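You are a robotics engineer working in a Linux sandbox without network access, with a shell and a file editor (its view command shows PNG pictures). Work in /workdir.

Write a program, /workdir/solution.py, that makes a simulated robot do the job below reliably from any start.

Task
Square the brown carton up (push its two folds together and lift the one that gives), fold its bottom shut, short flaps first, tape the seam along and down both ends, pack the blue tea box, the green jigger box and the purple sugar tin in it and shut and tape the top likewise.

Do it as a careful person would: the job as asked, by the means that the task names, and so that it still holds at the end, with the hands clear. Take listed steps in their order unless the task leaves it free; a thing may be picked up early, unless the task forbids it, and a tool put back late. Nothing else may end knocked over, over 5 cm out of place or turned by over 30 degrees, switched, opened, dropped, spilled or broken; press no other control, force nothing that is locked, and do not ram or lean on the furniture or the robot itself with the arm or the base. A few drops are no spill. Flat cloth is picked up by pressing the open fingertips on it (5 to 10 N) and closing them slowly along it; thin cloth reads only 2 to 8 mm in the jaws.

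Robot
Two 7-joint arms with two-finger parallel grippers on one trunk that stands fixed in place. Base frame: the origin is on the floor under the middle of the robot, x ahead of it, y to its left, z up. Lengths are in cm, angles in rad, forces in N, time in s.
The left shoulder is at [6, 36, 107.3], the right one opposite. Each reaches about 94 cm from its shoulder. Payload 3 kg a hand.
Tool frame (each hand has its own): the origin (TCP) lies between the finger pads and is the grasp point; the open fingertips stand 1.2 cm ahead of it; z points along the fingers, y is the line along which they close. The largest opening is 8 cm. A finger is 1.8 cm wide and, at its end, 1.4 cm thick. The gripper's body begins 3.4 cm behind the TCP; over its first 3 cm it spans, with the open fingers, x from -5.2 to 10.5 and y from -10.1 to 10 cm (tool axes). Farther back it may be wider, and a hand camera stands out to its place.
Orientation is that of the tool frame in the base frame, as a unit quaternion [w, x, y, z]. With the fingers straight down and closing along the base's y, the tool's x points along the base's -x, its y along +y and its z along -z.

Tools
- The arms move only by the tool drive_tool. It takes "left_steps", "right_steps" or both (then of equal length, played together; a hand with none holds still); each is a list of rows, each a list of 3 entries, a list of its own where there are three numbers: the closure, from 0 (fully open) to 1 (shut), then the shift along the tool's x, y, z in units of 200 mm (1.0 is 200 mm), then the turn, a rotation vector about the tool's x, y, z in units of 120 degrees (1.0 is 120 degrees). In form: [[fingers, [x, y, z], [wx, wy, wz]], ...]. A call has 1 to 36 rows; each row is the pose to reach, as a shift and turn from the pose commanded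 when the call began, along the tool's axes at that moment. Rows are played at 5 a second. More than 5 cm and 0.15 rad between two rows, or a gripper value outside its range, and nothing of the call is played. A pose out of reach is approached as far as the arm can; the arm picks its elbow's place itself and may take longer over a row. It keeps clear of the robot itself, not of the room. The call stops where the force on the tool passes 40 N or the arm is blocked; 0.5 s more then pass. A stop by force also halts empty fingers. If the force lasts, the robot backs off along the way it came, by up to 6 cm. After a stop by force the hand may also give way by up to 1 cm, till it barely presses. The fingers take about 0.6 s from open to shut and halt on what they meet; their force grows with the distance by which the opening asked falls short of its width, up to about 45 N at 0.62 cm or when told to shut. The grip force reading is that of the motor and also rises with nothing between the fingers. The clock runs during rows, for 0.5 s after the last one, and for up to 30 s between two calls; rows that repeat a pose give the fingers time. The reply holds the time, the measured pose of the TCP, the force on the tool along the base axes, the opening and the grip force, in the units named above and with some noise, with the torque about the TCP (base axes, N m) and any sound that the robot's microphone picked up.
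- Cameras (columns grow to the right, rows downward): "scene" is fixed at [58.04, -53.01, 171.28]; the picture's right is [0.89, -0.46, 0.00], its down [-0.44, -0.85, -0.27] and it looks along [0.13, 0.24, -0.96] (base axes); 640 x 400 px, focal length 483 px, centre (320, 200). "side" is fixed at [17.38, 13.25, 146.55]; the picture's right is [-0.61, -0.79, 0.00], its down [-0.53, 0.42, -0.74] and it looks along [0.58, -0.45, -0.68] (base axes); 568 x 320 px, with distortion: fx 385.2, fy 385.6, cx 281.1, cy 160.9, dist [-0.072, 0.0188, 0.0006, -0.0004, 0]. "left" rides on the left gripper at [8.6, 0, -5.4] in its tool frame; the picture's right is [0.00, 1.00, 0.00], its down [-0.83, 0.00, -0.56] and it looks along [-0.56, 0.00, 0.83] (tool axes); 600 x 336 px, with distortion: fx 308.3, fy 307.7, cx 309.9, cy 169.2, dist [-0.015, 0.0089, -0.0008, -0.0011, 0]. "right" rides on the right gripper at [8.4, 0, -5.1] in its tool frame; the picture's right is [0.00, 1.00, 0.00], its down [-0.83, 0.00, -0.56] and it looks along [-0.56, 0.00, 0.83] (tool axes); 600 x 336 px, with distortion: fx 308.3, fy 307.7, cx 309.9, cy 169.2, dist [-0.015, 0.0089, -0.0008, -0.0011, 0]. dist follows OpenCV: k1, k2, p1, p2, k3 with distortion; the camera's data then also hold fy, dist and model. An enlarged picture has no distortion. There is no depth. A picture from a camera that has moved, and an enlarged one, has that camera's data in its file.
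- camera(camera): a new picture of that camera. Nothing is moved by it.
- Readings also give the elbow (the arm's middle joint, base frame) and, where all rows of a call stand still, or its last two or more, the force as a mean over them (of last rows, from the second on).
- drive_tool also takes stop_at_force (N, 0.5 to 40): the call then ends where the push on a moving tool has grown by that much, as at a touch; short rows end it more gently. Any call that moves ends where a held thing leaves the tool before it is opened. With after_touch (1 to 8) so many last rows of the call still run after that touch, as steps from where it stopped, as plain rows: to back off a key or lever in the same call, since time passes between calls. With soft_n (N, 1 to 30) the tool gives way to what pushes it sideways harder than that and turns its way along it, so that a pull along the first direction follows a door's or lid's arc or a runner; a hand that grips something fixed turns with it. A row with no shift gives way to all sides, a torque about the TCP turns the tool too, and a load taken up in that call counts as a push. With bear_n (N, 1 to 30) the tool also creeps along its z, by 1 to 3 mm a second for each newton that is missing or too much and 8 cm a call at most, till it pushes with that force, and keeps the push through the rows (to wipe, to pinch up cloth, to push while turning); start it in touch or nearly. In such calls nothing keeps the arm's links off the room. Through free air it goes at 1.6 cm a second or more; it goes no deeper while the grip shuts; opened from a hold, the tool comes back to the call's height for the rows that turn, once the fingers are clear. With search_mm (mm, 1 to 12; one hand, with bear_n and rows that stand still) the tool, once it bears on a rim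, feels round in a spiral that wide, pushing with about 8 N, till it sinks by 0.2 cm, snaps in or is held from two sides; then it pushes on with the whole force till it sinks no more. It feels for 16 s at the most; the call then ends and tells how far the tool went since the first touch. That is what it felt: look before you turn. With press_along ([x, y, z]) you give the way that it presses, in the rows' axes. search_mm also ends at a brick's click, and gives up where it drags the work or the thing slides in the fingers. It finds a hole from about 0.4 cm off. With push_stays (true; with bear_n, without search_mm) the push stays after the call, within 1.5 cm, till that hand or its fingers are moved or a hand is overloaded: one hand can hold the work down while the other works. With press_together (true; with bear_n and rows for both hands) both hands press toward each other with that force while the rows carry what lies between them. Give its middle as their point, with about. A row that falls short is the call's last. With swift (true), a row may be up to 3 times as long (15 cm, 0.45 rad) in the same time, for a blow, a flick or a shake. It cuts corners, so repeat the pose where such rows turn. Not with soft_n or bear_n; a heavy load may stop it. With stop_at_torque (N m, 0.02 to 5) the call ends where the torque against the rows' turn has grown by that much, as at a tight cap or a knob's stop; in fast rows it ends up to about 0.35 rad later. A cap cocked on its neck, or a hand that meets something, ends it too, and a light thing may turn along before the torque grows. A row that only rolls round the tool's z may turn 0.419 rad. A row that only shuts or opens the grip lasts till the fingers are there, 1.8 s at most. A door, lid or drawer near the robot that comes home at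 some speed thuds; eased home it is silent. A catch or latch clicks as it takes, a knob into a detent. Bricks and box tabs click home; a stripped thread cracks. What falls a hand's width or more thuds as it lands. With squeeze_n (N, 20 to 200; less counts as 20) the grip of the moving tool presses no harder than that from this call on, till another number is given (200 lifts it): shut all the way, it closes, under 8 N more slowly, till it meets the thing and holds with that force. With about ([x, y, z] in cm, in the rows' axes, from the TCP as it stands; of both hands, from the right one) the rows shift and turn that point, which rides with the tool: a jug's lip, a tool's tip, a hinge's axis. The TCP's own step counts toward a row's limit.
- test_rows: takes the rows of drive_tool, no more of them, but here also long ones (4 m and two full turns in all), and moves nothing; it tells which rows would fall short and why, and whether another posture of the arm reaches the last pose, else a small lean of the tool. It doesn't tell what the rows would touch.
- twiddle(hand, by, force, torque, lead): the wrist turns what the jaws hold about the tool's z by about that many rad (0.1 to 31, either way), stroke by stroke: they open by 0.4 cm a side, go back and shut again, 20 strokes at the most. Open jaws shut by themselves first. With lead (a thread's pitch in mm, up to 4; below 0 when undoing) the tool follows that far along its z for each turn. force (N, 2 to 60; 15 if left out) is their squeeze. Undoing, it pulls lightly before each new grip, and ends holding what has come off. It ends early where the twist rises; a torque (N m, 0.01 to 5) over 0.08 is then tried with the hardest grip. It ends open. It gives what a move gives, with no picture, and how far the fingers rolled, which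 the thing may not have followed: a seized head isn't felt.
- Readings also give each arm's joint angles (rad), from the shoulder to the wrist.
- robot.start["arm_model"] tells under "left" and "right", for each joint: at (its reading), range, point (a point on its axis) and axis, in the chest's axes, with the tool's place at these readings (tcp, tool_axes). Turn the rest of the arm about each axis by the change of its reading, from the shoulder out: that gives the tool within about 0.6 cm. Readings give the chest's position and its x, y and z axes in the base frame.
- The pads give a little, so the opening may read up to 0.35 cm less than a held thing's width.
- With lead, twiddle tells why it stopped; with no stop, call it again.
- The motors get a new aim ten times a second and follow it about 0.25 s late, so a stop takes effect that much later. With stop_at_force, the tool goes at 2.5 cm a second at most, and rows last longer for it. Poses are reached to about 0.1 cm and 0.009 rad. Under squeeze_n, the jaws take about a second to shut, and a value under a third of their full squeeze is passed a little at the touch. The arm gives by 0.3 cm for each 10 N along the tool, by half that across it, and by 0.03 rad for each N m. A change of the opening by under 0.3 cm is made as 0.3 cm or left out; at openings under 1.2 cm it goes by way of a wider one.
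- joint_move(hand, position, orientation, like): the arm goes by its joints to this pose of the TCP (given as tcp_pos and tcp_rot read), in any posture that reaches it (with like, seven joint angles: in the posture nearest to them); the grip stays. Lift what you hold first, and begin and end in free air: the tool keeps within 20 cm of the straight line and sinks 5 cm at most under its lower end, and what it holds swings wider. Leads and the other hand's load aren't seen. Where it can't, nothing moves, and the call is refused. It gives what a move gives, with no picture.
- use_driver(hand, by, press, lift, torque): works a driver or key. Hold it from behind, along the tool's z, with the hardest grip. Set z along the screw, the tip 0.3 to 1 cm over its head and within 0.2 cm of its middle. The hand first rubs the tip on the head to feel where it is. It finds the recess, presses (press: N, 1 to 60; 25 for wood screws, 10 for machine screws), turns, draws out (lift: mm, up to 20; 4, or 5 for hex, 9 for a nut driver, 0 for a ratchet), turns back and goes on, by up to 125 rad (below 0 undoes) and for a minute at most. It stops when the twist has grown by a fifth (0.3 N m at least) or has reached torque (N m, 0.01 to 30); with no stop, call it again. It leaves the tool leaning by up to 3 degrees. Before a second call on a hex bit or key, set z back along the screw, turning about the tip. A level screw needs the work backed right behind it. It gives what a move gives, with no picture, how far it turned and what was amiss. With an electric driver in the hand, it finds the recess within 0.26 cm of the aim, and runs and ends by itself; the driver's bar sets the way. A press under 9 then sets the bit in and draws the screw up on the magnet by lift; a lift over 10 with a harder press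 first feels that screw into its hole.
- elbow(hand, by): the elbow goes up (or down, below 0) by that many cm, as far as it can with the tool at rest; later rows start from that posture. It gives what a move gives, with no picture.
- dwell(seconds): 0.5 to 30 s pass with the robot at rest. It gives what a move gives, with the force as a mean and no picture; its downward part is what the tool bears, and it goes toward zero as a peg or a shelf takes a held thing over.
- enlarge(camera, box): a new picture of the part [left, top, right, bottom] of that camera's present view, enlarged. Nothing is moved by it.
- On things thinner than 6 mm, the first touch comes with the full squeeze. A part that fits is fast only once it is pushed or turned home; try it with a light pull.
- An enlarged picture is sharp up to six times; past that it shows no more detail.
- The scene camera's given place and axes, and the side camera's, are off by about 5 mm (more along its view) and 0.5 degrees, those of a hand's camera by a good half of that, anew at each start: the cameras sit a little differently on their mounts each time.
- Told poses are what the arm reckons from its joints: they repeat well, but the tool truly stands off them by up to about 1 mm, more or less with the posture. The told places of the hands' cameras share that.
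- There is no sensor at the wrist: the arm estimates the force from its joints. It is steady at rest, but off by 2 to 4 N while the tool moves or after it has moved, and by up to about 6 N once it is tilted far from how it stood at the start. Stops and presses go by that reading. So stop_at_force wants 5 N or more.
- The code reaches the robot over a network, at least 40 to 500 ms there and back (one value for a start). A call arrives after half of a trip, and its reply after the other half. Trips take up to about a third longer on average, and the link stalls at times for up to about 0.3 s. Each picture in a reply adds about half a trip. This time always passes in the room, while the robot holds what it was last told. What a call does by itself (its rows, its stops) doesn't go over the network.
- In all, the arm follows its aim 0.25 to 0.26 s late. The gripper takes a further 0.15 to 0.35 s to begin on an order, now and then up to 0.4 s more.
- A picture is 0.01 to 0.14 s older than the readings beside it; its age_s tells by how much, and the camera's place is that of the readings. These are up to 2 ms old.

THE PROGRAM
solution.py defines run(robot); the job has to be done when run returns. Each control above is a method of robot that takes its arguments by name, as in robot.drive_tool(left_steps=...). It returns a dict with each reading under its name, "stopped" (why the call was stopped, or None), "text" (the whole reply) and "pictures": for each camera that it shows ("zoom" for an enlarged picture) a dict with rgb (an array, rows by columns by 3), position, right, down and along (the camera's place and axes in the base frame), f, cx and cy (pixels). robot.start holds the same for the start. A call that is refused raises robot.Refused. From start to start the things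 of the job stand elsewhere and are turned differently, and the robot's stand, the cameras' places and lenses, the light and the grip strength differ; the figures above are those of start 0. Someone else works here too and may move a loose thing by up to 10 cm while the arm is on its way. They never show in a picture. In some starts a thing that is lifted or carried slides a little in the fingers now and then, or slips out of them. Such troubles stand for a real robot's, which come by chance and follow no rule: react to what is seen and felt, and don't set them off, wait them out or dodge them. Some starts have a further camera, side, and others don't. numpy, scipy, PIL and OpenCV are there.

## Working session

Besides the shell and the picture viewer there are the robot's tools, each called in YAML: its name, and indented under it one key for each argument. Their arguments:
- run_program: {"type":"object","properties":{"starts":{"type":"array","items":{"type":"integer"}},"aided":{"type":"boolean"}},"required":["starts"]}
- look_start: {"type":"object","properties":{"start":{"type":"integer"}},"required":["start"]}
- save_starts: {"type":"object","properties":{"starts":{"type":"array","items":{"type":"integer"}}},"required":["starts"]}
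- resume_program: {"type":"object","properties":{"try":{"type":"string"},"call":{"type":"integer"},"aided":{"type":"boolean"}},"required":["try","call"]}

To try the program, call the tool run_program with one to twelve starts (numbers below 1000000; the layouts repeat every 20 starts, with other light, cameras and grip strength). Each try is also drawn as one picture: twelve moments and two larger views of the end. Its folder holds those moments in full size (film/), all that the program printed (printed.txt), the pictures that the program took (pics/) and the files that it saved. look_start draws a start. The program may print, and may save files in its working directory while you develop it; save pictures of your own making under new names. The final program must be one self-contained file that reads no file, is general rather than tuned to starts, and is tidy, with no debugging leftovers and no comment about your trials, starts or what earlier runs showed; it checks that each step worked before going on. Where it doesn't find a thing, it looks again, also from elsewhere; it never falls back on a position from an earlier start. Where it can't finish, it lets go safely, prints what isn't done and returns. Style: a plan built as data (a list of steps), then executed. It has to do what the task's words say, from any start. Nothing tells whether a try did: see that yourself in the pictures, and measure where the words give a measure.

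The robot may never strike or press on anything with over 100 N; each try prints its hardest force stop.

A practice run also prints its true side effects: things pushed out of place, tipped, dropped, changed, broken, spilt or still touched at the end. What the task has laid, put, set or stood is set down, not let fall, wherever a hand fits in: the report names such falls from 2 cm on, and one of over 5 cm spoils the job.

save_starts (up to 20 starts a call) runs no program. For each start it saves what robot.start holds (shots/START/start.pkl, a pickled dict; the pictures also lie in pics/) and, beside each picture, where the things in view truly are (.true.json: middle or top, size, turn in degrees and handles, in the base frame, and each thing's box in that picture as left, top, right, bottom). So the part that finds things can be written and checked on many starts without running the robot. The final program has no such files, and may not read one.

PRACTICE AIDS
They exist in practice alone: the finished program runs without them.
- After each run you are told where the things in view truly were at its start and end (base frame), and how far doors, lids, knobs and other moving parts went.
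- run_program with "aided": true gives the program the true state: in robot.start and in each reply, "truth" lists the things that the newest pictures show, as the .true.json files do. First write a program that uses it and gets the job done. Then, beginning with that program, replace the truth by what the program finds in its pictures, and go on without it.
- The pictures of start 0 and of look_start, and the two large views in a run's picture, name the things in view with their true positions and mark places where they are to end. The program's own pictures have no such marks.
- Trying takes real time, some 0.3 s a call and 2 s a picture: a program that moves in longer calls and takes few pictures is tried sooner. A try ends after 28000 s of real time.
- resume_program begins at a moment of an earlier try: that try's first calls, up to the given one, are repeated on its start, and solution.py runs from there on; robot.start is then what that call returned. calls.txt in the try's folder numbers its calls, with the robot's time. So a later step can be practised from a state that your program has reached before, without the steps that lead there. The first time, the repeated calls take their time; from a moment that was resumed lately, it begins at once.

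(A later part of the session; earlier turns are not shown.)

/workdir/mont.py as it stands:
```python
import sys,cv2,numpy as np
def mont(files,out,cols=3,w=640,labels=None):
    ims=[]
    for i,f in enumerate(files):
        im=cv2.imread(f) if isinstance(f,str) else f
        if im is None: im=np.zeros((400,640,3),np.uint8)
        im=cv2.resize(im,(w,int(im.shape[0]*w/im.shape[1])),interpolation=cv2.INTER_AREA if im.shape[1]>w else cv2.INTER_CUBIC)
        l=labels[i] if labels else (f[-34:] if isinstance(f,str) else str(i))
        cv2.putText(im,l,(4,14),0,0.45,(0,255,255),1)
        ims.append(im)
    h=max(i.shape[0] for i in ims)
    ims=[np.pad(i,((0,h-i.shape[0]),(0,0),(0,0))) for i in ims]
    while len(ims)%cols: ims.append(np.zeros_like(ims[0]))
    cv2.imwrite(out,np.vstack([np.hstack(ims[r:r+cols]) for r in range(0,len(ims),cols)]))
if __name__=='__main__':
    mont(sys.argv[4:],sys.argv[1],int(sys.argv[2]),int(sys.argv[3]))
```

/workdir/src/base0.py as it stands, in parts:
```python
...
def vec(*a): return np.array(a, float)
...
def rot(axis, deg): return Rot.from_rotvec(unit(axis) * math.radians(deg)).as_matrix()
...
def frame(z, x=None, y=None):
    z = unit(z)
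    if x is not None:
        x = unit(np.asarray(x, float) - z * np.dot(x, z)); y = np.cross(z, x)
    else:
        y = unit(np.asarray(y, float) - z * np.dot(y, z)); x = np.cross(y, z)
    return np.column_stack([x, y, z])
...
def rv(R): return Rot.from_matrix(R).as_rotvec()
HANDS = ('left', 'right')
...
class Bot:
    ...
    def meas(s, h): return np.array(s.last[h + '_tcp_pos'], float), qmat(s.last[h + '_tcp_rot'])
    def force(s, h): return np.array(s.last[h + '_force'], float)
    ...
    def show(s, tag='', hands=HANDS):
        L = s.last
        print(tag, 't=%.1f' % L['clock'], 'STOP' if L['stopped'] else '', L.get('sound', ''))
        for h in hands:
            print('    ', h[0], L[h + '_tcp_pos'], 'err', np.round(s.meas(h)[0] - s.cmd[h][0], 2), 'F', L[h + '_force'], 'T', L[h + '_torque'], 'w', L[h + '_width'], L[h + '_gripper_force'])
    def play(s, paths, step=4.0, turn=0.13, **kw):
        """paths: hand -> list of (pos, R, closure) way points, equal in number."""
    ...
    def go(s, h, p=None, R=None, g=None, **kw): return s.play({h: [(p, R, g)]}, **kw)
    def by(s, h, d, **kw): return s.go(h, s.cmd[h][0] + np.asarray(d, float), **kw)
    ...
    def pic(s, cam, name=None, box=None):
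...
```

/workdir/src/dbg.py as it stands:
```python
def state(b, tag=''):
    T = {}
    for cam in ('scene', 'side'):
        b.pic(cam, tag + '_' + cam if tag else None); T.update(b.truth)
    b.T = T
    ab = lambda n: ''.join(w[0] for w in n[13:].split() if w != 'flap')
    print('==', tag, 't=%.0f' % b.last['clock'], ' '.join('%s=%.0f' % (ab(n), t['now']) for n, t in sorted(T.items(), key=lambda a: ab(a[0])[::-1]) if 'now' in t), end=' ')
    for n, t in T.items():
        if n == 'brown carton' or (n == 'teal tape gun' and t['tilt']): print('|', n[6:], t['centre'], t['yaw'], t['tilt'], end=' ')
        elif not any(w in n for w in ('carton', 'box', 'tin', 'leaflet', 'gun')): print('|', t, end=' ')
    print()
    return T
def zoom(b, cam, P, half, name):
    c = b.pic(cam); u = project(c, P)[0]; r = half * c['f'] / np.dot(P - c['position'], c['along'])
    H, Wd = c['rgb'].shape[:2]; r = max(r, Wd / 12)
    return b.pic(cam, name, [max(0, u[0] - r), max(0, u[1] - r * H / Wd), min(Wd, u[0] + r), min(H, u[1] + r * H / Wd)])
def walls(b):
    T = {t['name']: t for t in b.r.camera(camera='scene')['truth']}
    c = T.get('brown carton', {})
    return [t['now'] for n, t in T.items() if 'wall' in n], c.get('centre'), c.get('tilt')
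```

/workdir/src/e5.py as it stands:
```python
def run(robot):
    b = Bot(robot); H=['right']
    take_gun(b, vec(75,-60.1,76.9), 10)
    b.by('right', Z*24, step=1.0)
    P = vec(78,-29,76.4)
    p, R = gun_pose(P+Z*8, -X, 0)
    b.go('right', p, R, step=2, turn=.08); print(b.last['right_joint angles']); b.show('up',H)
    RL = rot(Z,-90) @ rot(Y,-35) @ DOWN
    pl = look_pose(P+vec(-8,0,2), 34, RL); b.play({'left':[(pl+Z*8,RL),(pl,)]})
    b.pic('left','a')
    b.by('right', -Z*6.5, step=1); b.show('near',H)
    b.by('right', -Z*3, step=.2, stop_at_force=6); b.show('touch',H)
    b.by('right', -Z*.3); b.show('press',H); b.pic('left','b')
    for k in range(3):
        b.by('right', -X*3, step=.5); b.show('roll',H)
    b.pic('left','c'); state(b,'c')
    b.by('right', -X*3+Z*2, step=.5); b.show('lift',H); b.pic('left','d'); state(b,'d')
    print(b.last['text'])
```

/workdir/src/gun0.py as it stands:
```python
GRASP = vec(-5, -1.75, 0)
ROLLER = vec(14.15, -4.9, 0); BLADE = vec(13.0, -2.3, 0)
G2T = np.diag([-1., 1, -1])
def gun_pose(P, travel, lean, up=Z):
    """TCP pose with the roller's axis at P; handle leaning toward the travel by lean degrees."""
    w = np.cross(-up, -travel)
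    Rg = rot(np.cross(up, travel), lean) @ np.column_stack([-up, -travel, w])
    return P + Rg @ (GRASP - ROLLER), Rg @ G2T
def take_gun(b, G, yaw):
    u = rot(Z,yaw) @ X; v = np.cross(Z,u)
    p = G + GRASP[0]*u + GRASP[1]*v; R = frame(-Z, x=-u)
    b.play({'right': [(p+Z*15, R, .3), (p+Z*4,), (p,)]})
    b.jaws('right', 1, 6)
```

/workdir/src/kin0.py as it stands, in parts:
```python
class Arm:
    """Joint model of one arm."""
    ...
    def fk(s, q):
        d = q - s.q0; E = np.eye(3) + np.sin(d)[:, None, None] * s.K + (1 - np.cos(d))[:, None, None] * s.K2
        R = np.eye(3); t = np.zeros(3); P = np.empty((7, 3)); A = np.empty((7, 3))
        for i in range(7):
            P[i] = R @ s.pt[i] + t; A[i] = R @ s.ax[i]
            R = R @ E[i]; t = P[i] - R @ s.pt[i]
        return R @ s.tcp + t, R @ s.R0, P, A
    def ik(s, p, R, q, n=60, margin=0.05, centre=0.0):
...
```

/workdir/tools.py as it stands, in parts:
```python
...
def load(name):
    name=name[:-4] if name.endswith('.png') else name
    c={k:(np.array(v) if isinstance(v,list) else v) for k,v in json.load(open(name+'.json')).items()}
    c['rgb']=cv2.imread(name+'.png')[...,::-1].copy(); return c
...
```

View /workdir/v/a.png

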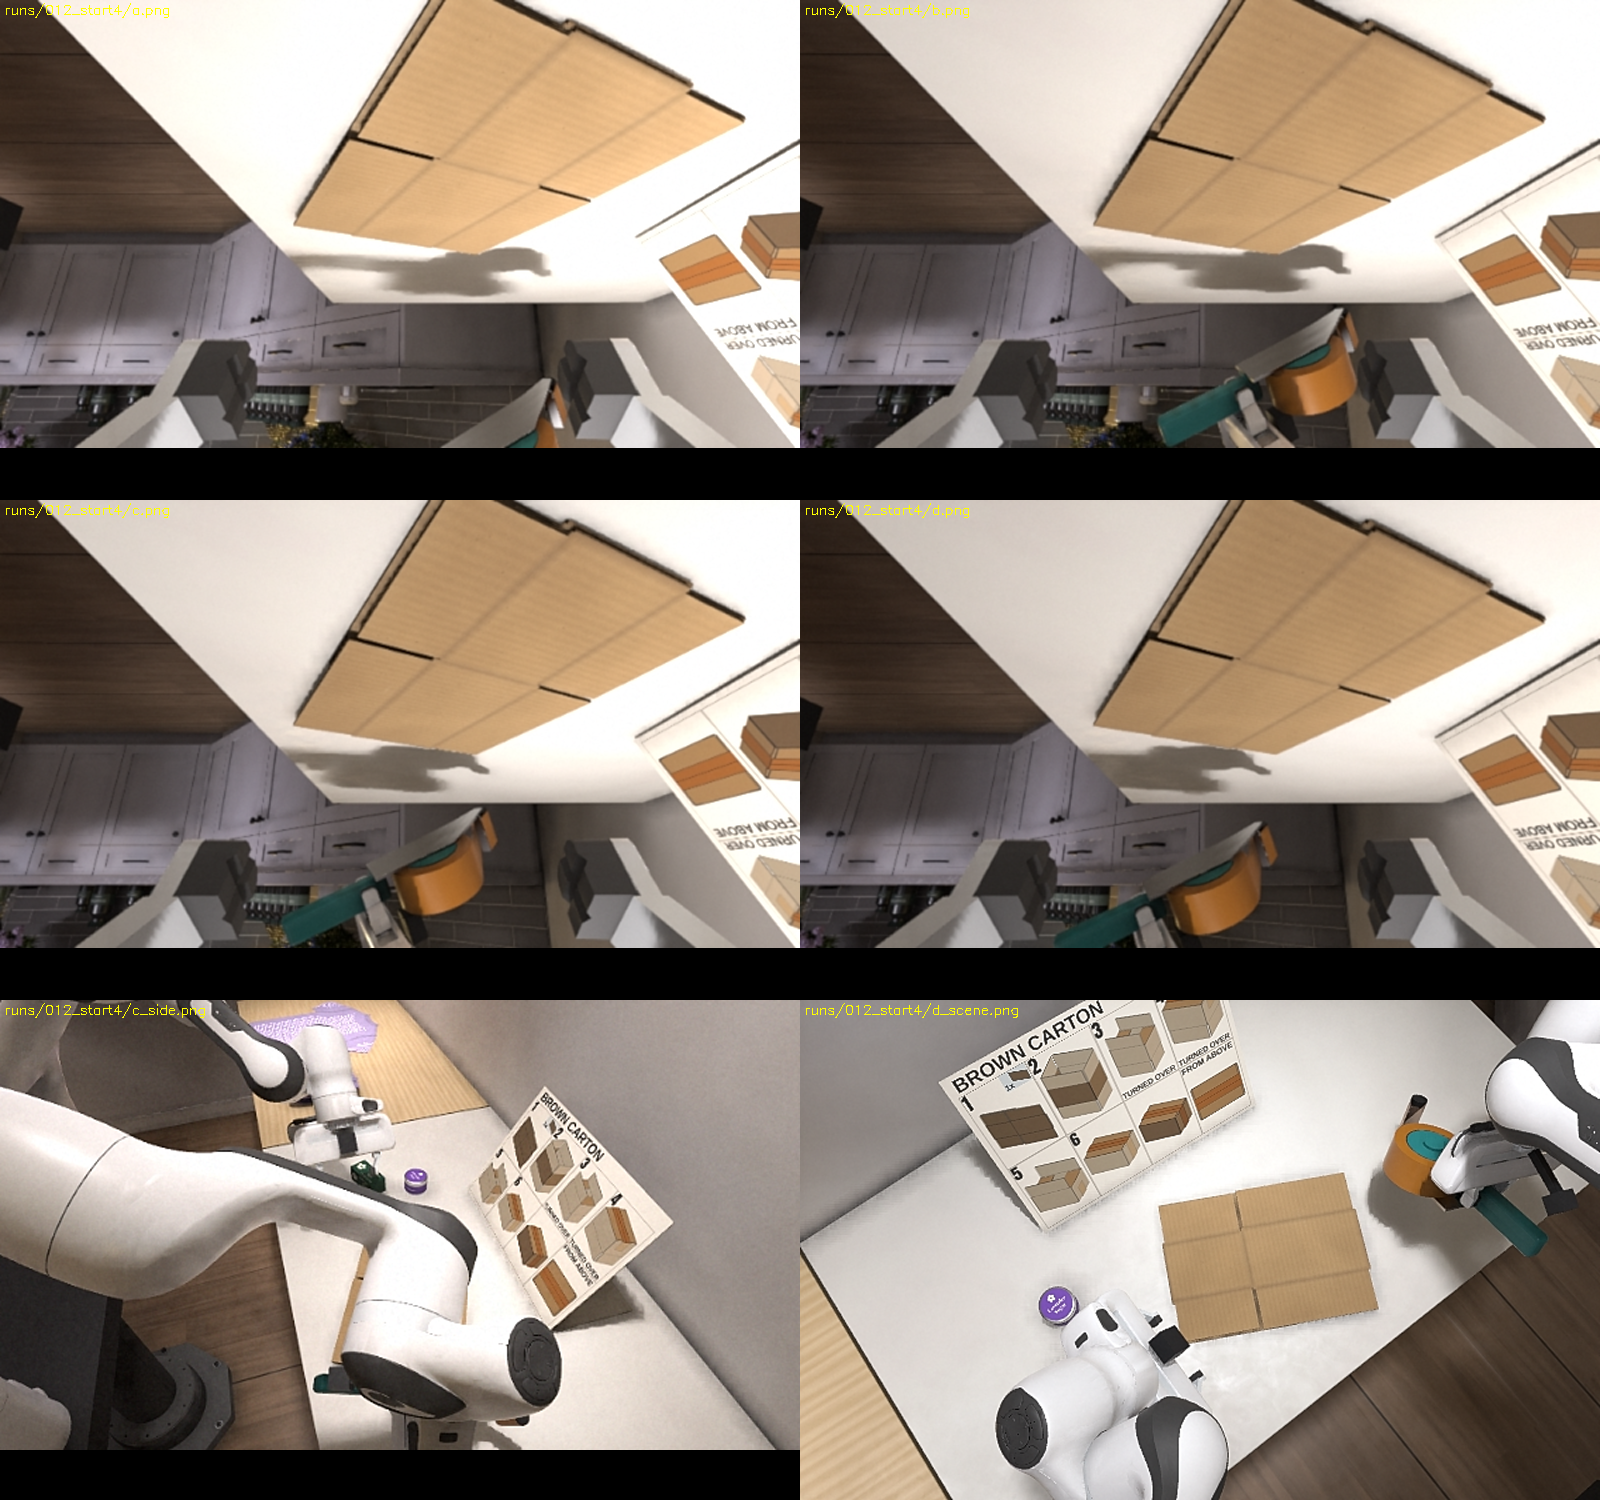

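```bash
cd /workdir; cat >> tools.py <<'E'
import pickle
S0=pickle.load(open('/workdir/shots/4/start.pkl','rb'))
ARM={h:Arm(S0['arm_model'][h],np.array(S0['chest position'])) for h in HANDS}
def follow(h,poses,q=None,show=True):
    A=ARM[h]; q=A.q0.copy() if q is None else q; p0,R0,_,_=A.fk(q)
    for p1,R1 in poses:
        w=rv(R0.T@R1); k=max(1,math.ceil(np.linalg.norm(p1-p0)/4),math.ceil(np.linalg.norm(w)/.13)); worst=0; mm=9
        for j in range(1,k+1):
            q,e=A.ik(p0+(p1-p0)*j/k,R0@Rot.from_rotvec(w*j/k).as_matrix(),q,n=20,centre=.05); worst=max(worst,e); mm=min(mm,np.minimum(q-A.lo,A.hi-q).min())
        if show: print(np.round(p1,1),'err %.2f margin %.2f'%(worst,mm),np.round(q,2),'wrist',np.round(A.fk(q)[2][4],0))
        p0,R0=p1,R1
    return q
E
python3 - <<'E'
from tools import *
exec(open('src/gun0.py').read())
u=rot(Z,10)@X; R0=frame(-Z,x=-u)
p,R=gun_pose(vec(60,-29,84),-X,0)
follow('right',[(vec(70,-62.7,77),R0),(vec(60,-55,102),R0),(p,R)]+[gun_pose(vec(x,-29,z),-X,l) for x,z,l in [(75,84,0),(75,76,0),(60,76,0),(55,76,50),(55,76,80)]])
E
python3 - <<'E'
s=open('/workdir/src/e5.py').read()
s=s.replace("P = vec(78,-29,76.4)","b.go('right', vec(60,-55,102), step=2)\n    b.go('right', *gun_pose(vec(60,-29,84), -X, 0), step=2, turn=.08)\n    P = vec(75,-29,76.4)")
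open('/workdir/src/e5.py','w').write(s)
E
cat src/base0.py src/kin0.py src/dbg.py src/gun0.py src/e5.py | sed "s/print(b.last\['text'\])//" > solution.py
```

```text
[ 70.  -62.7  77. ] err 0.00 margin 0.86 [-0.32  0.87 -0.08  1.57  0.1   0.71 -0.63] wrist [ 62. -59.  98.]
[ 60. -55. 102.] err 0.00 margin 0.97 [-0.23  0.13 -0.12  2.05  0.02  0.97 -0.53] wrist [ 52. -52. 123.]
[ 63.2 -29.  103.2] err 0.00 margin 1.06 [-0.28  0.44  0.02  1.95  1.37  1.74  0.73] wrist [ 57. -50. 110.]
[ 78.2 -29.  103.2] err 0.00 margin 0.86 [-0.25  0.86  0.07  1.27  1.41  1.72  1.  ] wrist [ 71. -50. 108.]
[ 78.2 -29.   95.2] err 0.00 margin 0.72 [-0.25  1.01  0.07  1.22  1.39  1.7   0.91] wrist [ 71. -50. 101.]
[ 63.2 -29.   95.2] err 0.00 margin 0.85 [-0.3   0.6   0.05  1.91  1.34  1.7   0.61] wrist [ 58. -50. 102.]
[ 42.4 -29.   90.7] err 0.00 margin 0.52 [-0.4   0.35  0.02  2.52  1.2   1.67 -0.62] wrist [ 40. -50.  99.]
[ 36.7 -29.   82.4] err 0.00 margin 0.49 [-0.44  0.57  0.02  2.54  1.14  1.57 -1.37] wrist [ 36. -50.  91.]
```

run_program:
  starts: [4]
  aided: true

```text
start 4: the program ran to its end; ended at 41 s after 22 calls; force stops 0; side effects: kit tape gun is still touched; picture: runs/013_start4/film.png
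truly, at the start (base frame, cm): brown carton middle [78.0, -22.6, 74.2], turned -117.0 degrees; blue tea box middle [64.0, 3.1, 76.1], turned -93.0 degrees; brown carton inside top [74.0, -20.6, 80.8], turned -117.0 degrees; green jigger box middle [76.9, 7.6, 76.1], turned -71.0 degrees; purple sugar tin middle [87.8, 2.7, 76.0], turned -83.0 degrees; brown carton back bottom flap middle [64.7, -30.5, 75.0], turned to 0.0 degrees (shut 90.0, open 0.0); brown carton back wall middle [72.2, -34.2, 75.0], turned to 178.0 degrees (shut 90.0, open 0.0); brown carton right wall middle [70.9, -36.9, 74.4], turned to 2.0 degrees (shut 90.0, open 0.0); brown carton back top flap middle [79.7, -38.0, 75.0], turned to 0.0 degrees (shut 90.0, open 0.0); brown carton front bottom flap middle [70.5, -18.8, 74.2], turned to 0.0 degrees (shut 90.0, open 0.0); brown carton left bottom flap middle [72.2, -16.3, 74.8], turned to 0.0 degrees (shut 90.0, open 0.0); brown carton left wall middle [79.4, -19.9, 74.8], turned to 2.0 degrees (shut 90.0, open 0.0); teal tape gun middle [75.0, -60.1, 76.9], turned 10.0 degrees; brown carton front top flap middle [85.5, -26.3, 74.2], turned to 0.0 degrees (shut 90.0, open 0.0); brown carton left top flap middle [86.5, -23.5, 74.8], turned to 0.0 degrees (shut 90.0, open 0.0)
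truly, at the end (base frame, cm): brown carton middle [78.0, -22.6, 74.2], turned -117.0 degrees; blue tea box middle [64.0, 3.1, 76.1], turned -93.0 degrees; brown carton inside top [74.0, -20.6, 80.8], turned -117.0 degrees; green jigger box middle [76.9, 7.6, 76.1], turned -71.0 degrees; purple sugar tin middle [87.8, 2.7, 76.0], turned -83.0 degrees; teal tape gun middle [67.9, -28.9, 92.2], turned 162.0 degrees; brown carton left bottom flap middle [72.2, -16.3, 74.8], turned to 0.0 degrees (shut 90.0, open 0.0); brown carton front bottom flap middle [70.5, -18.8, 74.2], turned to 0.0 degrees (shut 90.0, open 0.0); brown carton back bottom flap middle [64.7, -30.5, 75.0], turned to 0.6 degrees (shut 90.0, open 0.0); brown carton back wall middle [72.2, -34.2, 75.0], turned to 178.0 degrees (shut 90.0, open 0.0); brown carton left wall middle [79.4, -19.9, 74.8], turned to 2.0 degrees (shut 90.0, open 0.0); brown carton back top flap middle [79.7, -38.0, 75.0], turned to 0.0 degrees (shut 90.0, open 0.0); brown carton front top flap middle [85.5, -26.3, 74.2], turned to 0.0 degrees (shut 90.0, open 0.0); brown carton left top flap middle [86.5, -23.5, 74.8], turned to 0.0 degrees (shut 90.0, open 0.0); leaflet middle [108.1, -23.4, 87.3], turned -93.0 degrees
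truly, parts that move: brown carton back bottom flap turns from 90 (shut) to 0 (open) degrees: 0 at the start, 0 to 0.6 on the way, 0.6 at the end; brown carton back wall turns from 90 (shut) to 0 (open) degrees: 178 at the start, 178 to 178 on the way, 178 at the end; brown carton right wall turns from 90 (shut) to 0 (open) degrees: 2 at the start, 2 to 2 on the way, 2 at the end; brown carton back top flap turns from 90 (shut) to 0 (open) degrees: 0 at the start, 0 to 0 on the way, 0 at the end; brown carton front bottom flap turns from 90 (shut) to 0 (open) degrees: 0 at the start, 0 to 0 on the way, 0 at the end; brown carton left bottom flap turns from 90 (shut) to 0 (open) degrees: 0 at the start, 0 to 0 on the way, 0 at the end; brown carton left wall turns from 90 (shut) to 0 (open) degrees: 2 at the start, 2 to 2 on the way, 2 at the end; brown carton front top flap turns from 90 (shut) to 0 (open) degrees: 0 at the start, 0 to 0 on the way, 0 at the end
[-0.241, 0.859, 0.052, 1.272, 1.424, 1.728, 1.004]
up t=21.7  
     r [78.13, -28.92, 103.56] err [-0.02  0.08  0.01] F [3.5, -2.1, -6.9] T [0.28, 0.23, 0.02] w 2.2 43.0
near t=27.7  
     r [78.17, -28.94, 97.02] err [ 0.02  0.06 -0.03] F [3.2, -1.6, -7.3] T [0.42, 0.27, 0.26] w 2.2 42.8
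  stopped: stopped in row 11 (right hand): the force on the tool changed by as much as was asked; the commanded pose now 
touch t=30.7 STOP 
     r [78.26, -28.94, 95.41] err [0. 0. 0.] F [3.9, -1.8, -6.4] T [0.49, 0.24, 0.49] w 2.2 43.3
press t=31.5  
     r [78.25, -28.9, 95.41] err [-0.01  0.04  0.3 ] F [3.7, -1.2, -0.2] T [0.5, 0.36, 0.37] w 2.2 42.5
roll t=33.6  
     r [75.25, -28.93, 95.41] err [-0.01  0.01  0.3 ] F [5.1, -0.7, 2.2] T [0.54, 0.36, 0.27] w 2.2 43.2
roll t=35.5  
     r [72.25, -28.94, 95.42] err [-0.01  0.    0.31] F [4.9, -1.5, 3.4] T [0.68, 0.41, 0.18] w 2.2 42.8
roll t=37.3  
     r [69.26, -28.92, 95.37] err [0.   0.02 0.26] F [4.7, -1.7, -1.2] T [0.86, 0.45, 0.15] w 2.2 43.0
== c t=37 bb=1 fb=0 lb=0 bt=0 ft=0 lt=0 bw=178 lw=2 rw=2 | carton [78.0, -22.6, 74.3] -117.0 1 | ape gun [71.0, -28.9, 90.5] 137.0 90 
lift t=40.3  
     r [66.1, -28.98, 97.02] err [-0.16 -0.04 -0.09] F [3.1, -1.3, -7.1] T [0.62, 0.29, 0.09] w 2.2 42.8
== d t=40 bb=1 fb=0 lb=0 bt=0 ft=0 lt=0 bw=178 lw=2 | carton [78.0, -22.6, 74.2] -117.0 0 | ape gun [67.9, -28.9, 92.2] 161.0 90
```

```bash
cd /workdir; R=$(ls -d runs/* | tail -1); python3 mont.py v/a.png 2 800 $R/{b,c,d,d_scene}.png; tail -12 $R/calls.txt | tr '\n' ';'
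```

```text
11 31.5 s drive_tool;12 31.7 s camera;13 33.6 s drive_tool;14 35.5 s drive_tool;15 37.3 s drive_tool;16 37.5 s camera;17 37.7 s camera;18 37.9 s camera;19 40.3 s drive_tool;20 40.6 s camera;21 40.8 s camera;22 41.1 s camera;
```

View /workdir/v/a.png

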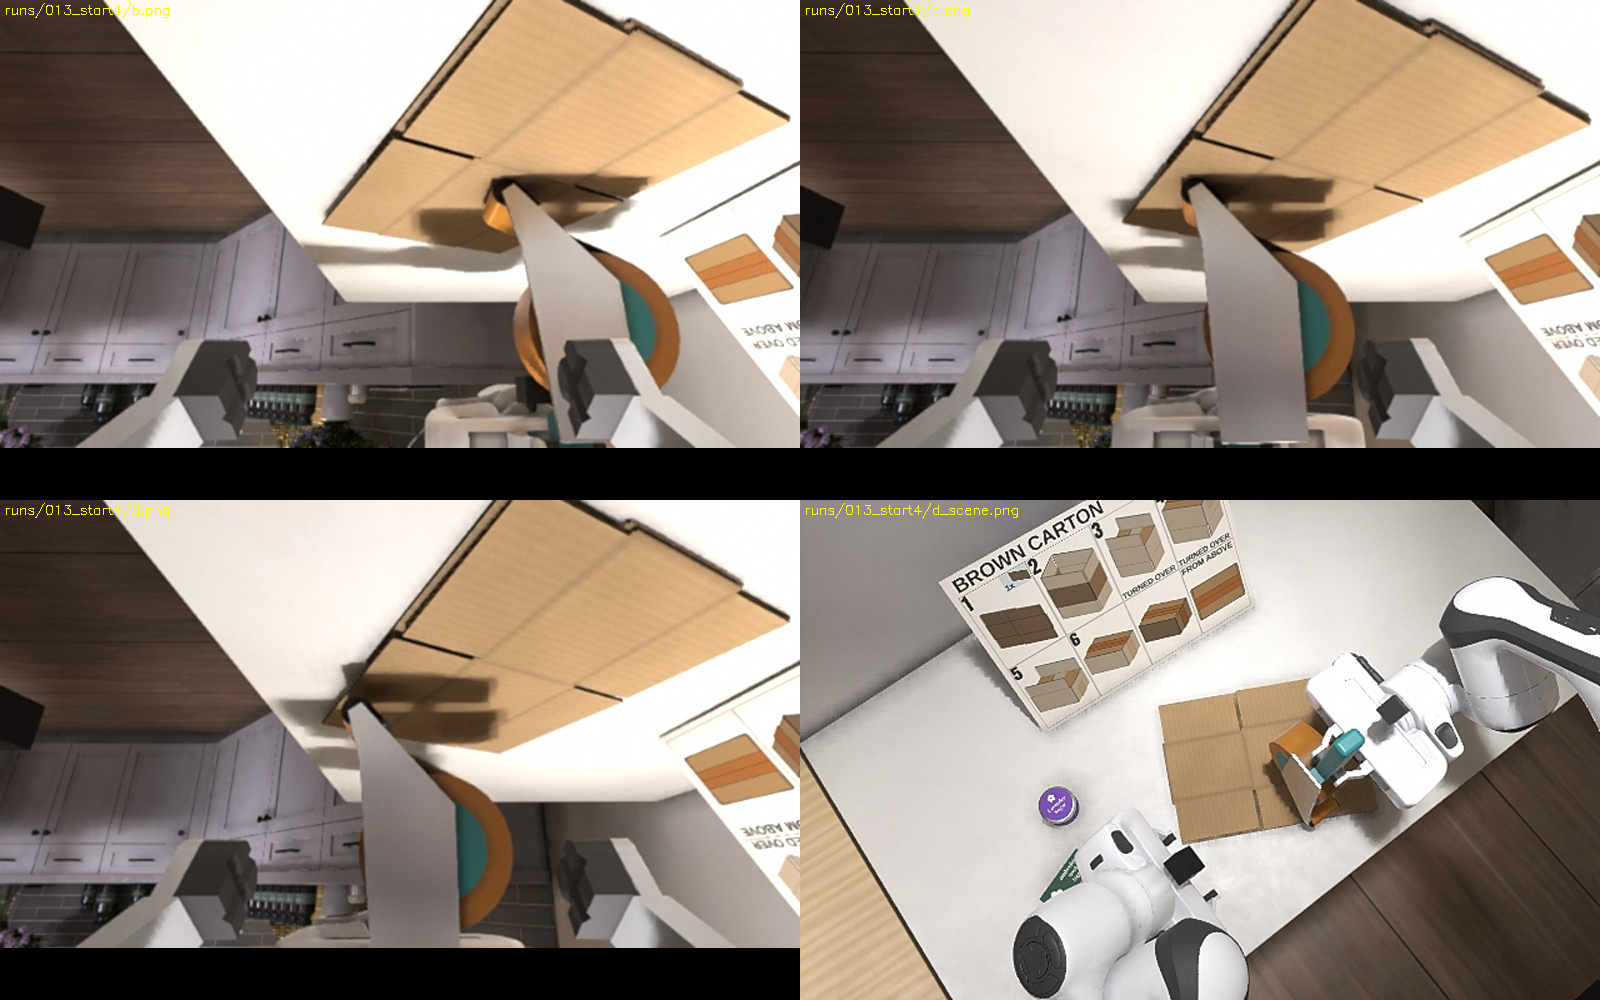

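```bash
cd /workdir
cat > src/e6.py <<'E'
def run(robot):
    b = Bot(robot); H=['right']; b.grip['right'] = 1
    for i,(lean, dz) in enumerate([(40,.6),(-36,.5),(15,.9)]):
        P = vec(76,-29,76.4)
        b.by('right', Z*3)
        b.go('right', *gun_pose(P+Z*3, -X, lean), step=2, turn=.08)
        b.go('right', *gun_pose(P+Z*.5, -X, lean)); b.show('near',H)
        b.by('right', -Z*3, step=.2, stop_at_force=6)
        b.by('right', -Z*dz); b.show('press',H)
        robot.dwell(seconds=1)
        b.by('right', -X*7, step=.5); b.show('roll',H)
        b.by('right', -X*3+Z*2, step=.5); b.show('lift',H); b.pic('left','d%d'%i)
    b.pic('scene','s')
E
cat src/base0.py src/kin0.py src/dbg.py src/gun0.py src/e6.py > solution.py
```

```text
(no output)
```

resume_program:
  try: "runs/013_start4"
  call: 19

```text
start 4: the program ran to its end; ended at 86 s after 28 calls; force stops 0; side effects: kit tape gun is still touched; picture: runs/014_start4/film.png
truly, at the start (base frame, cm): brown carton middle [78.0, -22.6, 74.2], turned -117.0 degrees; blue tea box middle [64.0, 3.1, 76.1], turned -93.0 degrees; brown carton inside top [74.0, -20.6, 80.8], turned -117.0 degrees; green jigger box middle [76.9, 7.6, 76.1], turned -71.0 degrees; purple sugar tin middle [87.8, 2.7, 76.0], turned -83.0 degrees; brown carton back bottom flap middle [64.7, -30.5, 75.0], turned to 0.0 degrees (shut 90.0, open 0.0); brown carton back wall middle [72.2, -34.2, 75.0], turned to 178.0 degrees (shut 90.0, open 0.0); brown carton right wall middle [70.9, -36.9, 74.4], turned to 2.0 degrees (shut 90.0, open 0.0); brown carton back top flap middle [79.7, -38.0, 75.0], turned to 0.0 degrees (shut 90.0, open 0.0); brown carton front bottom flap middle [70.5, -18.8,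 74.2], turned to 0.0 degrees (shut 90.0, open 0.0); brown carton left bottom flap middle [72.2, -16.3, 74.8], turned to 0.0 degrees (shut 90.0, open 0.0); brown carton left wall middle [79.4, -19.9, 74.8], turned to 2.0 degrees (shut 90.0, open 0.0); teal tape gun middle [75.0, -60.1, 76.9], turned 10.0 degrees; brown carton front top flap middle [85.5, -26.3, 74.2], turned to 0.0 degrees (shut 90.0, open 0.0); brown carton left top flap middle [86.5, -23.5, 74.8], turned to 0.0 degrees (shut 90.0, open 0.0)
truly, at the end (base frame, cm): brown carton middle [78.0, -22.6, 74.2], turned -117.0 degrees; brown carton inside top [74.0, -20.6, 80.8], turned -117.0 degrees; green jigger box middle [76.9, 7.6, 76.1], turned -71.0 degrees; purple sugar tin middle [87.8, 2.7, 76.0], turned -83.0 degrees; teal tape gun middle [67.0, -29.0, 92.4], turned 0.0 degrees; brown carton left bottom flap middle [72.2, -16.3, 74.8], turned to 0.0 degrees (shut 90.0, open 0.0); brown carton front bottom flap middle [70.5, -18.8, 74.2], turned to 0.1 degrees (shut 90.0, open 0.0); brown carton back bottom flap middle [64.7, -30.5, 75.0], turned to 0.5 degrees (shut 90.0, open 0.0); brown carton back wall middle [72.2, -34.2, 75.0], turned to 178.0 degrees (shut 90.0, open 0.0); brown carton left wall middle [79.4, -19.9, 74.8], turned to 2.0 degrees (shut 90.0, open 0.0); brown carton right wall middle [70.8, -36.9, 74.4], turned to 2.0 degrees (shut 90.0, open 0.0); brown carton back top flap middle [79.7, -38.0, 75.0], turned to 0.0 degrees (shut 90.0, open 0.0); brown carton left top flap middle [86.5, -23.5, 74.8], turned to 0.0 degrees (shut 90.0, open 0.0); brown carton front top flap middle [85.5, -26.3, 74.2], turned to 0.0 degrees (shut 90.0, open 0.0); leaflet middle [108.1, -23.4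, 87.3], turned -93.0 degrees
truly, parts that move: brown carton back bottom flap turns from 90 (shut) to 0 (open) degrees: 0 at the start, 0 to 0.6 on the way, 0.5 at the end; brown carton back wall turns from 90 (shut) to 0 (open) degrees: 178 at the start, 178 to 178 on the way, 178 at the end; brown carton right wall turns from 90 (shut) to 0 (open) degrees: 2 at the start, 2 to 2 on the way, 2 at the end; brown carton back top flap turns from 90 (shut) to 0 (open) degrees: 0 at the start, 0 to 0 on the way, 0 at the end; brown carton front bottom flap turns from 90 (shut) to 0 (open) degrees: 0 at the start, 0 to 0.1 on the way, 0.1 at the end; brown carton left bottom flap turns from 90 (shut) to 0 (open) degrees: 0 at the start, 0 to 0 on the way, 0 at the end; brown carton left wall turns from 90 (shut) to 0 (open) degrees: 2 at the start, 2 to 2 on the way, 2 at the end; brown carton front top flap turns from 90 (shut) to 0 (open) degrees: 0 at the start, 0 to 0 on the way, 0 at the end
near t=44.8  
     r [66.22, -29.01, 93.66] err [ 0.12 -0.01  0.07] F [4.5, -1.8, -7.9] T [0.58, 0.36, 0.28] w 2.2 43.3
  stopped: stopped in row 6 (right hand): the force on the tool changed by as much as was asked; the commanded pose now l
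press t=47.5  
     r [66.18, -28.93, 92.74] err [ 0.01 -0.02  0.37] F [2.7, -1.3, 3.3] T [0.61, -0.59, 0.32] w 2.2 43.4
roll t=52.6  
     r [59.27, -28.97, 92.74] err [ 0.1  -0.06  0.37] F [5.1, -0.7, -0.3] T [0.71, -0.4, 0.4] w 2.2 43.1
lift t=54.9  
     r [56.15, -28.94, 94.45] err [-0.02 -0.03  0.08] F [3.8, -1.2, -7.1] T [0.49, 0.46, 0.18] w 2.2 43.2
  OFF right [-5.68  0.    0.5 ] [ 0.   -0.    0.22] 
  OFF right [-5.68 -0.03  3.02] [0.   0.   0.21] 
near t=60.6  
     r [84.12, -29.03, 93.56] err [0. 0. 0.] F [3.6, -1.6, -8.2] T [0.55, 0.09, 0.26] w 2.2 42.8
  stopped: stopped in row 9 (right hand): the force on the tool changed by as much as was asked; the commanded pose now l
press t=63.9  
     r [83.82, -28.89, 92.04] err [-0.11  0.    0.28] F [4.0, -1.3, -1.0] T [0.51, 0.76, 0.23] w 2.2 43.1
roll t=69.0  
     r [76.88, -28.93, 91.89] err [-0.05 -0.04  0.13] F [3.8, -1.4, -0.1] T [0.88, 0.9, -0.01] w 2.2 42.7
lift t=71.2  
     r [73.92, -28.86, 93.72] err [-0.01  0.03 -0.04] F [3.9, -1.9, -8.9] T [0.62, 0.13, 0.2] w 2.2 43.0
near t=75.8  
     r [74.08, -29.02, 96.32] err [-0.01 -0.02  0.11] F [2.9, -1.5, -6.4] T [0.26, 0.38, 0.13] w 2.2 43.1
  stopped: stopped in row 6 (right hand): the force on the tool changed by as much as was asked; the commanded pose now l
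press t=78.4  
     r [74.16, -28.93, 95.6] err [0.09 0.06 0.86] F [2.8, -2.9, 10.7] T [0.27, 0.21, 0.29] w 2.2 43.3
roll t=83.6  
     r [67.18, -28.95, 95.55] err [0.11 0.04 0.81] F [4.5, -1.5, 12.4] T [0.62, -0.49, 0.05] w 2.2 43.1
lift t=85.8  
     r [63.95, -28.98, 96.68] err [-0.12  0.01 -0.06] F [3.3, -1.6, -7.6] T [0.65, 0.42, -0.04] w 2.2 42.5
```

```bash
cd /workdir; R=$(ls -d runs/* | tail -1); head -12 $R/printed.txt; python3 mont.py v/a.png 2 800 $R/{d0,d1,d2,s}.png
```

```text
near t=44.8  
     r [66.22, -29.01, 93.66] err [ 0.12 -0.01  0.07] F [4.5, -1.8, -7.9] T [0.58, 0.36, 0.28] w 2.2 43.3
  stopped: stopped in row 6 (right hand): the force on the tool changed by as much as was asked; the commanded pose now l
press t=47.5  
     r [66.18, -28.93, 92.74] err [ 0.01 -0.02  0.37] F [2.7, -1.3, 3.3] T [0.61, -0.59, 0.32] w 2.2 43.4
roll t=52.6  
     r [59.27, -28.97, 92.74] err [ 0.1  -0.06  0.37] F [5.1, -0.7, -0.3] T [0.71, -0.4, 0.4] w 2.2 43.1
lift t=54.9  
     r [56.15, -28.94, 94.45] err [-0.02 -0.03  0.08] F [3.8, -1.2, -7.1] T [0.49, 0.46, 0.18] w 2.2 43.2
  OFF right [-5.68  0.    0.5 ] [ 0.   -0.    0.22] 
  OFF right [-5.68 -0.03  3.02] [0.   0.   0.21] 
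near t=60.6  
```

View /workdir/v/a.png

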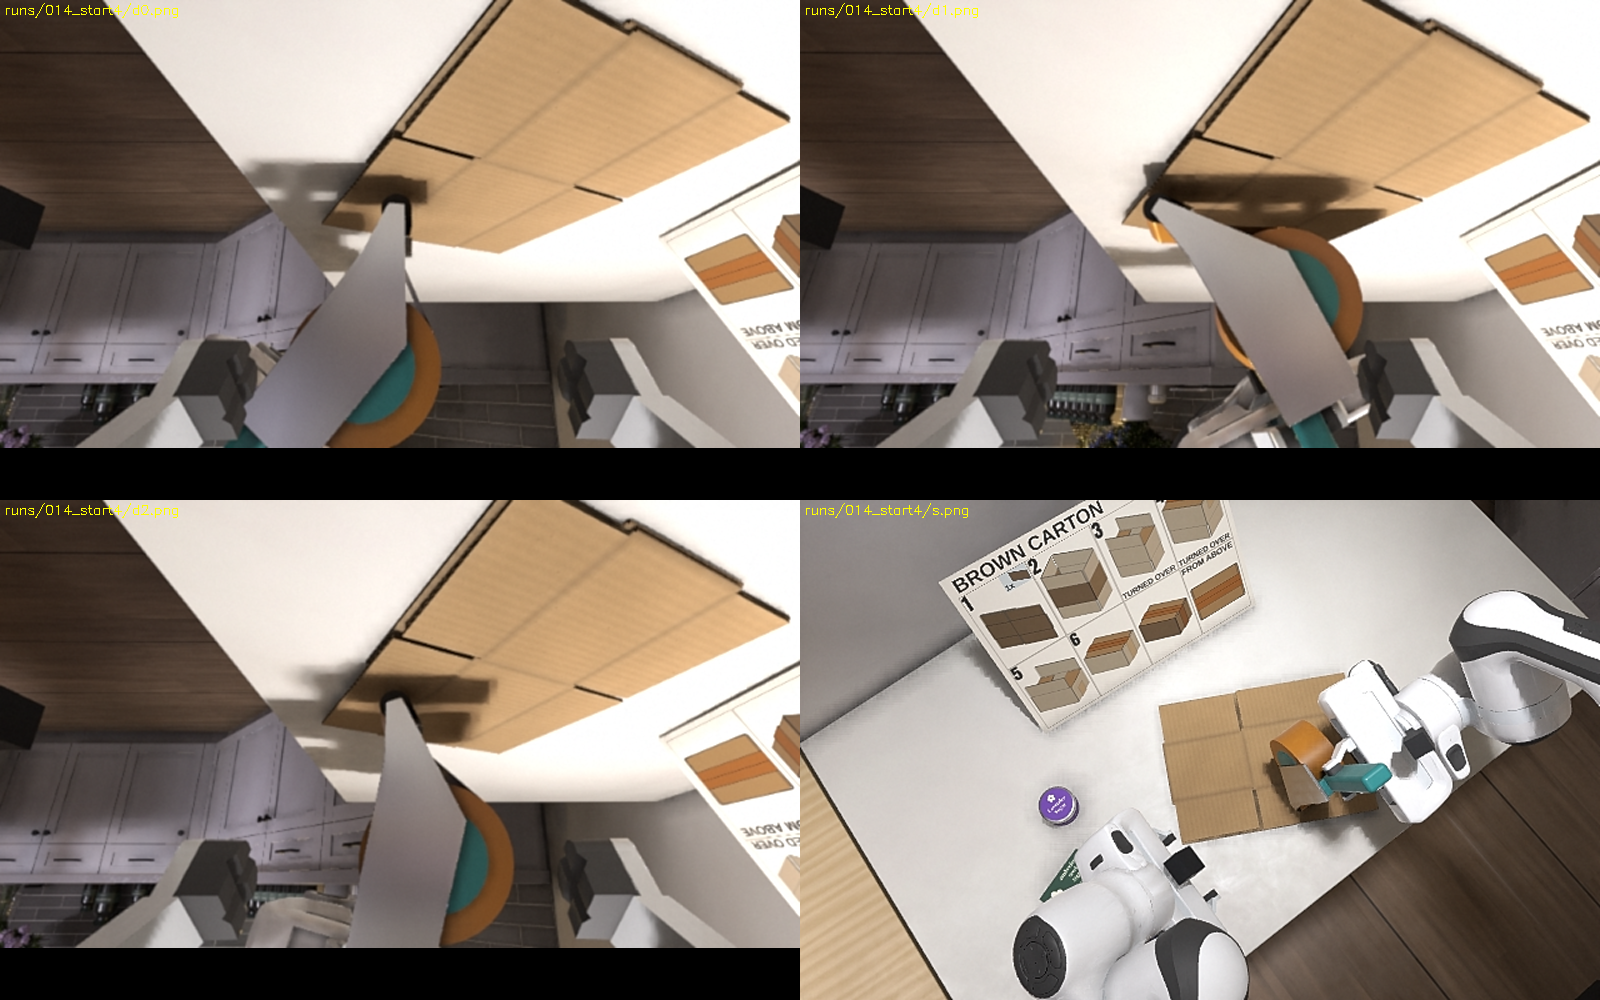

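```bash
cd /workdir
cat > src/e7.py <<'E'
def run(robot):
    b = Bot(robot)
    c = vec(65.2,-26.4,74.0); ex = rot(Z,-83) @ X; ey = np.cross(Z, ex)
    def W(x,y,z): return c + x*ex + y*ey + z*Z
    def rep(tag):
        w = walls(b); print(tag, np.round(b.meas('left')[0], 2), np.round(b.meas('right')[0], 2), b.force('left'), b.force('right'), w); return w
    RL = frame(-Z, x=-ex); RR = frame(-Z, x=ex)
    def L(x, z, tilt=0):
        R = rot(ey,-tilt) @ RL; return W(x,0,z) - R @ vec(-.9,0,1.2), R
    def Rt(x, z, tilt=0):
        R = rot(ey,tilt) @ RR; return W(x,0,z) - R @ vec(-.9,0,1.2), R
    b.play({'left': [L(-10.2,15)+(.35,), L(-10.2,1), L(-10.2,.08)], 'right': [Rt(23.2,15)+(.35,), Rt(23.2,1), Rt(23.2,.15)]})
    b.play({'left': [L(-9.5+1.3,.08)], 'right': [Rt(22.5-1.3,.15)]}, step=.2); rep('push')
    def pose(a):
        pre = np.interp(a,[8,30,45],[1.3,.35,.1]); tilt = np.interp(a,[25,60],[0,22]); r = math.radians(a)
        out = .33*math.sin(r)
        return L(-9.5-out*.8+pre, .08+1.8*math.sin(math.radians(tilt)), tilt), Rt(9.5+13*math.cos(r)+out-pre, .15+13*(math.sin(r)-math.sin(math.radians(2))))
    def sweep(A):
        P = [pose(a) for a in A]; b.play({'left':[p[0] for p in P], 'right':[p[1] for p in P]}); rep('a%d'%A[-1])
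    sweep(np.arange(2.5,12,.5)); sweep(range(13,31)); sweep(range(32,52,2)); sweep(range(52,72,2))
    b.by('right', -Z*5, step=.3, stop_at_force=5); rep('capture')
    b.by('right', -Z*.4); rep('press'); state(b,'a')
    p0 = b.cmd['right'][0]; a0 = math.radians(70)
    def arc(a): a = math.radians(a); return (p0 + 13*(math.cos(a)-math.cos(a0))*ex + 13*(math.sin(a)-math.sin(a0))*Z,)
    b.play({'right':[arc(a) for a in (72,74,76)]}); rep('76')
    b.by('left', -ex*3+Z*1); rep('left off')
    b.play({'right':[arc(a) for a in range(78,91,2)]}); rep('90'); state(b,'b')
E
cat src/base0.py src/kin0.py src/dbg.py src/gun0.py src/e7.py > solution.py
```

```text
(no output)
```

run_program:
  starts: [7]
  aided: true

```text
start 7: the program ran to its end; ended at 34 s after 25 calls; force stops 1, the hardest at 44 N; side effects: none; picture: runs/015_start7/film.png
truly, at the start (base frame, cm): brown carton middle [65.2, -26.4, 74.2], turned -83.0 degrees; blue tea box middle [75.6, -5.8, 76.1], turned 95.0 degrees; brown carton inside top [60.8, -27.0, 80.8], turned -83.0 degrees; green jigger box middle [76.8, 15.2, 76.1], turned 19.0 degrees; purple sugar tin middle [66.3, 5.7, 76.0], turned 93.0 degrees; brown carton left bottom flap middle [56.9, -24.5, 74.8], turned to 0.0 degrees (shut 90.0, open 0.0); brown carton front bottom flap middle [56.9, -27.5, 74.2], turned to 0.0 degrees (shut 90.0, open 0.0); brown carton back bottom flap middle [58.6, -40.4, 75.0], turned to 0.0 degrees (shut 90.0, open 0.0); brown carton left wall middle [64.8, -23.4, 74.8], turned to 2.0 degrees (shut 90.0, open 0.0); brown carton right bottom flap middle [59.4, -43.3, 74.4], turned to -0.0 degrees (shut 90.0, open 0.0); brown carton back wall middle [66.9, -39.3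, 75.0], turned to 178.0 degrees (shut 90.0, open 0.0); brown carton right wall middle [67.3, -42.3, 74.4], turned to 2.0 degrees (shut 90.0, open 0.0); brown carton left top flap middle [72.8, -22.4, 74.8], turned to 0.0 degrees (shut 90.0, open 0.0); brown carton front top flap middle [73.5, -25.3, 74.2], turned to 0.0 degrees (shut 90.0, open 0.0); brown carton back top flap middle [75.2, -38.2, 75.0], turned to 0.0 degrees (shut 90.0, open 0.0)
truly, at the end (base frame, cm): brown carton middle [64.9, -21.7, 74.2], turned -84.0 degrees; blue tea box middle [75.6, -5.8, 76.1], turned 95.0 degrees; brown carton inside top [60.5, -22.1, 80.9], turned -84.0 degrees; green jigger box middle [76.8, 15.2, 76.1], turned 19.0 degrees; purple sugar tin middle [66.3, 5.7, 76.0], turned 93.0 degrees; brown carton left wall middle [64.6, -18.7, 74.8], turned to 2.0 degrees (shut 90.0, open 0.0); brown carton left bottom flap middle [56.6, -19.5, 74.8], turned to 0.1 degrees (shut 90.0, open 0.0); brown carton left top flap middle [72.5, -17.8, 74.8], turned to 0.1 degrees (shut 90.0, open 0.0); brown carton right wall middle [66.6, -37.6, 74.4], turned to 2.0 degrees (shut 90.0, open 0.0); brown carton back wall middle [66.3, -34.6, 75.0], turned to 178.0 degrees (shut 90.0, open 0.0); brown carton front bottom flap middle [56.6, -22.6, 74.2], turned to 0.2 degrees (shut 90.0, open 0.0); brown carton front top flap middle [73.3, -20.7, 74.2], turned to -0.0 degrees (shut 90.0, open 0.0); brown carton right bottom flap middle [58.7, -38.4, 74.4], turned to 0.1 degrees (shut 90.0, open 0.0); brown carton right top flap middle [74.6, -36.7, 74.4], turned to 0.2 degrees (shut 90.0, open 0.0); brown carton back bottom flap middle [58.0, -35.5, 75.0], turned to 0.3 degrees (shut 90.0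, open 0.0); brown carton back top flap middle [74.7, -33.7, 75.0], turned to 0.2 degrees (shut 90.0, open 0.0)
truly, parts that move: brown carton left bottom flap turns from 90 (shut) to 0 (open) degrees: 0 at the start, 0 to 0.1 on the way, 0.1 at the end; brown carton front bottom flap turns from 90 (shut) to 0 (open) degrees: 0 at the start, 0 to 0.2 on the way, 0.2 at the end; brown carton back bottom flap turns from 90 (shut) to 0 (open) degrees: 0 at the start, 0 to 0.3 on the way, 0.3 at the end; brown carton left wall turns from 90 (shut) to 0 (open) degrees: 2 at the start, 2 to 2.1 on the way, 2 at the end; brown carton right bottom flap turns from 90 (shut) to 0 (open) degrees: -0 at the start, -0 to 0.1 on the way, 0.1 at the end; brown carton back wall turns from 90 (shut) to 0 (open) degrees: 178 at the start, 177.9 to 178 on the way, 178 at the end; brown carton right wall turns from 90 (shut) to 0 (open) degrees: 2 at the start, 2 to 2.1 on the way, 2 at the end; brown carton left top flap turns from 90 (shut) to 0 (open) degrees: 0 at the start, 0 to 0.1 on the way, 0.1 at the end
push [ 64.57 -16.27  75.23] [ 67.88 -49.7   75.44] [-4.4 27.   6.7] [  4.5 -26.3  -2.8] ([2.0, 2.0, 178.0], [65.4, -26.6, 74.2], 0)
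a11 [ 64.38 -16.22  75.26] [ 67.91 -49.5   77.74] [-4.  23.2  4.6] [  2.6 -22.7  -2.3] ([2.1, 2.1, 178.0], [65.4, -26.5, 74.9], 4)
a30 [ 64.08 -15.74  75.28] [ 67.86 -48.42  81.59] [-3.2 14.6  2.7] [  2.  -13.6  -1.5] ([2.1, 2.1, 177.9], [65.3, -25.9, 76.2], 12)
a50 [ 63.99 -14.89  75.44] [ 67.64 -46.66  85.55] [-6.3 20.   1.9] [  3.3 -29.7   6.8] ([2.1, 2.1, 177.9], [65.2, -24.9, 77.6], 19)
  stopped: stopped in row 5 (right hand): the force on the tool passed its limit at 44 N (the readings are from after the
a70 [ 64.   -14.4   75.47] [ 67.55 -45.92  86.86] [-1.2  3.1 -1.6] [ 1.9 -2.5 -1.7] ([2.1, 2.1, 177.9], [65.1, -24.5, 77.7], 22)
  stopped: stopped in row 6 (right hand): the force on the tool changed by as much as was asked; the commanded pose now l
capture [ 64.08 -14.27  75.5 ] [ 67.59 -46.21  85.79] [-1.   1.7 -1.2] [ 3.2 -0.5 -3.1] ([2.1, 2.1, 177.9], [65.1, -24.5, 77.4], 20)
press [ 64.08 -14.25  75.49] [ 67.63 -46.28  85.48] [-1.1  2.6 -1.2] [ 0.  -3.1 -1.6] ([2.1, 2.1, 177.9], [65.1, -24.5, 77.3], 19)
== a t=26 bb=0 fb=0 lb=0 rb=-0 bt=0 ft=-0 lt=0 bw=178 lw=2 rw=2 | carton [65.1, -24.5, 77.3] -83.0 19 
76 [ 64.18 -13.82  75.47] [ 67.54 -45.61  86.08] [-2.7 12.5 -0.3] [  2.4 -14.5   1.3] ([2.1, 2.1, 177.9], [65.0, -24.0, 77.5], 20)
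left off [ 63.66 -11.34  76.52] [ 67.49 -44.88  85.81] [-0.5  0.7 -1.3] [ 1.   0.4 -1.9] ([2.0, 2.0, 178.0], [64.9, -21.7, 74.2], 0)
90 [ 63.66 -11.33  76.51] [ 67.05 -41.77  86.19] [-0.9  0.7 -1.3] [ 1.7  1.  -1.6] ([2.0, 2.0, 178.0], [64.9, -21.7, 74.2], 0)
== b t=32 bb=0 fb=0 lb=0 rb=0 bt=0 ft=-0 lt=0 bw=178 lw=2 rw=2 | carton [64.9, -21.7, 74.2] -84.0 0
```

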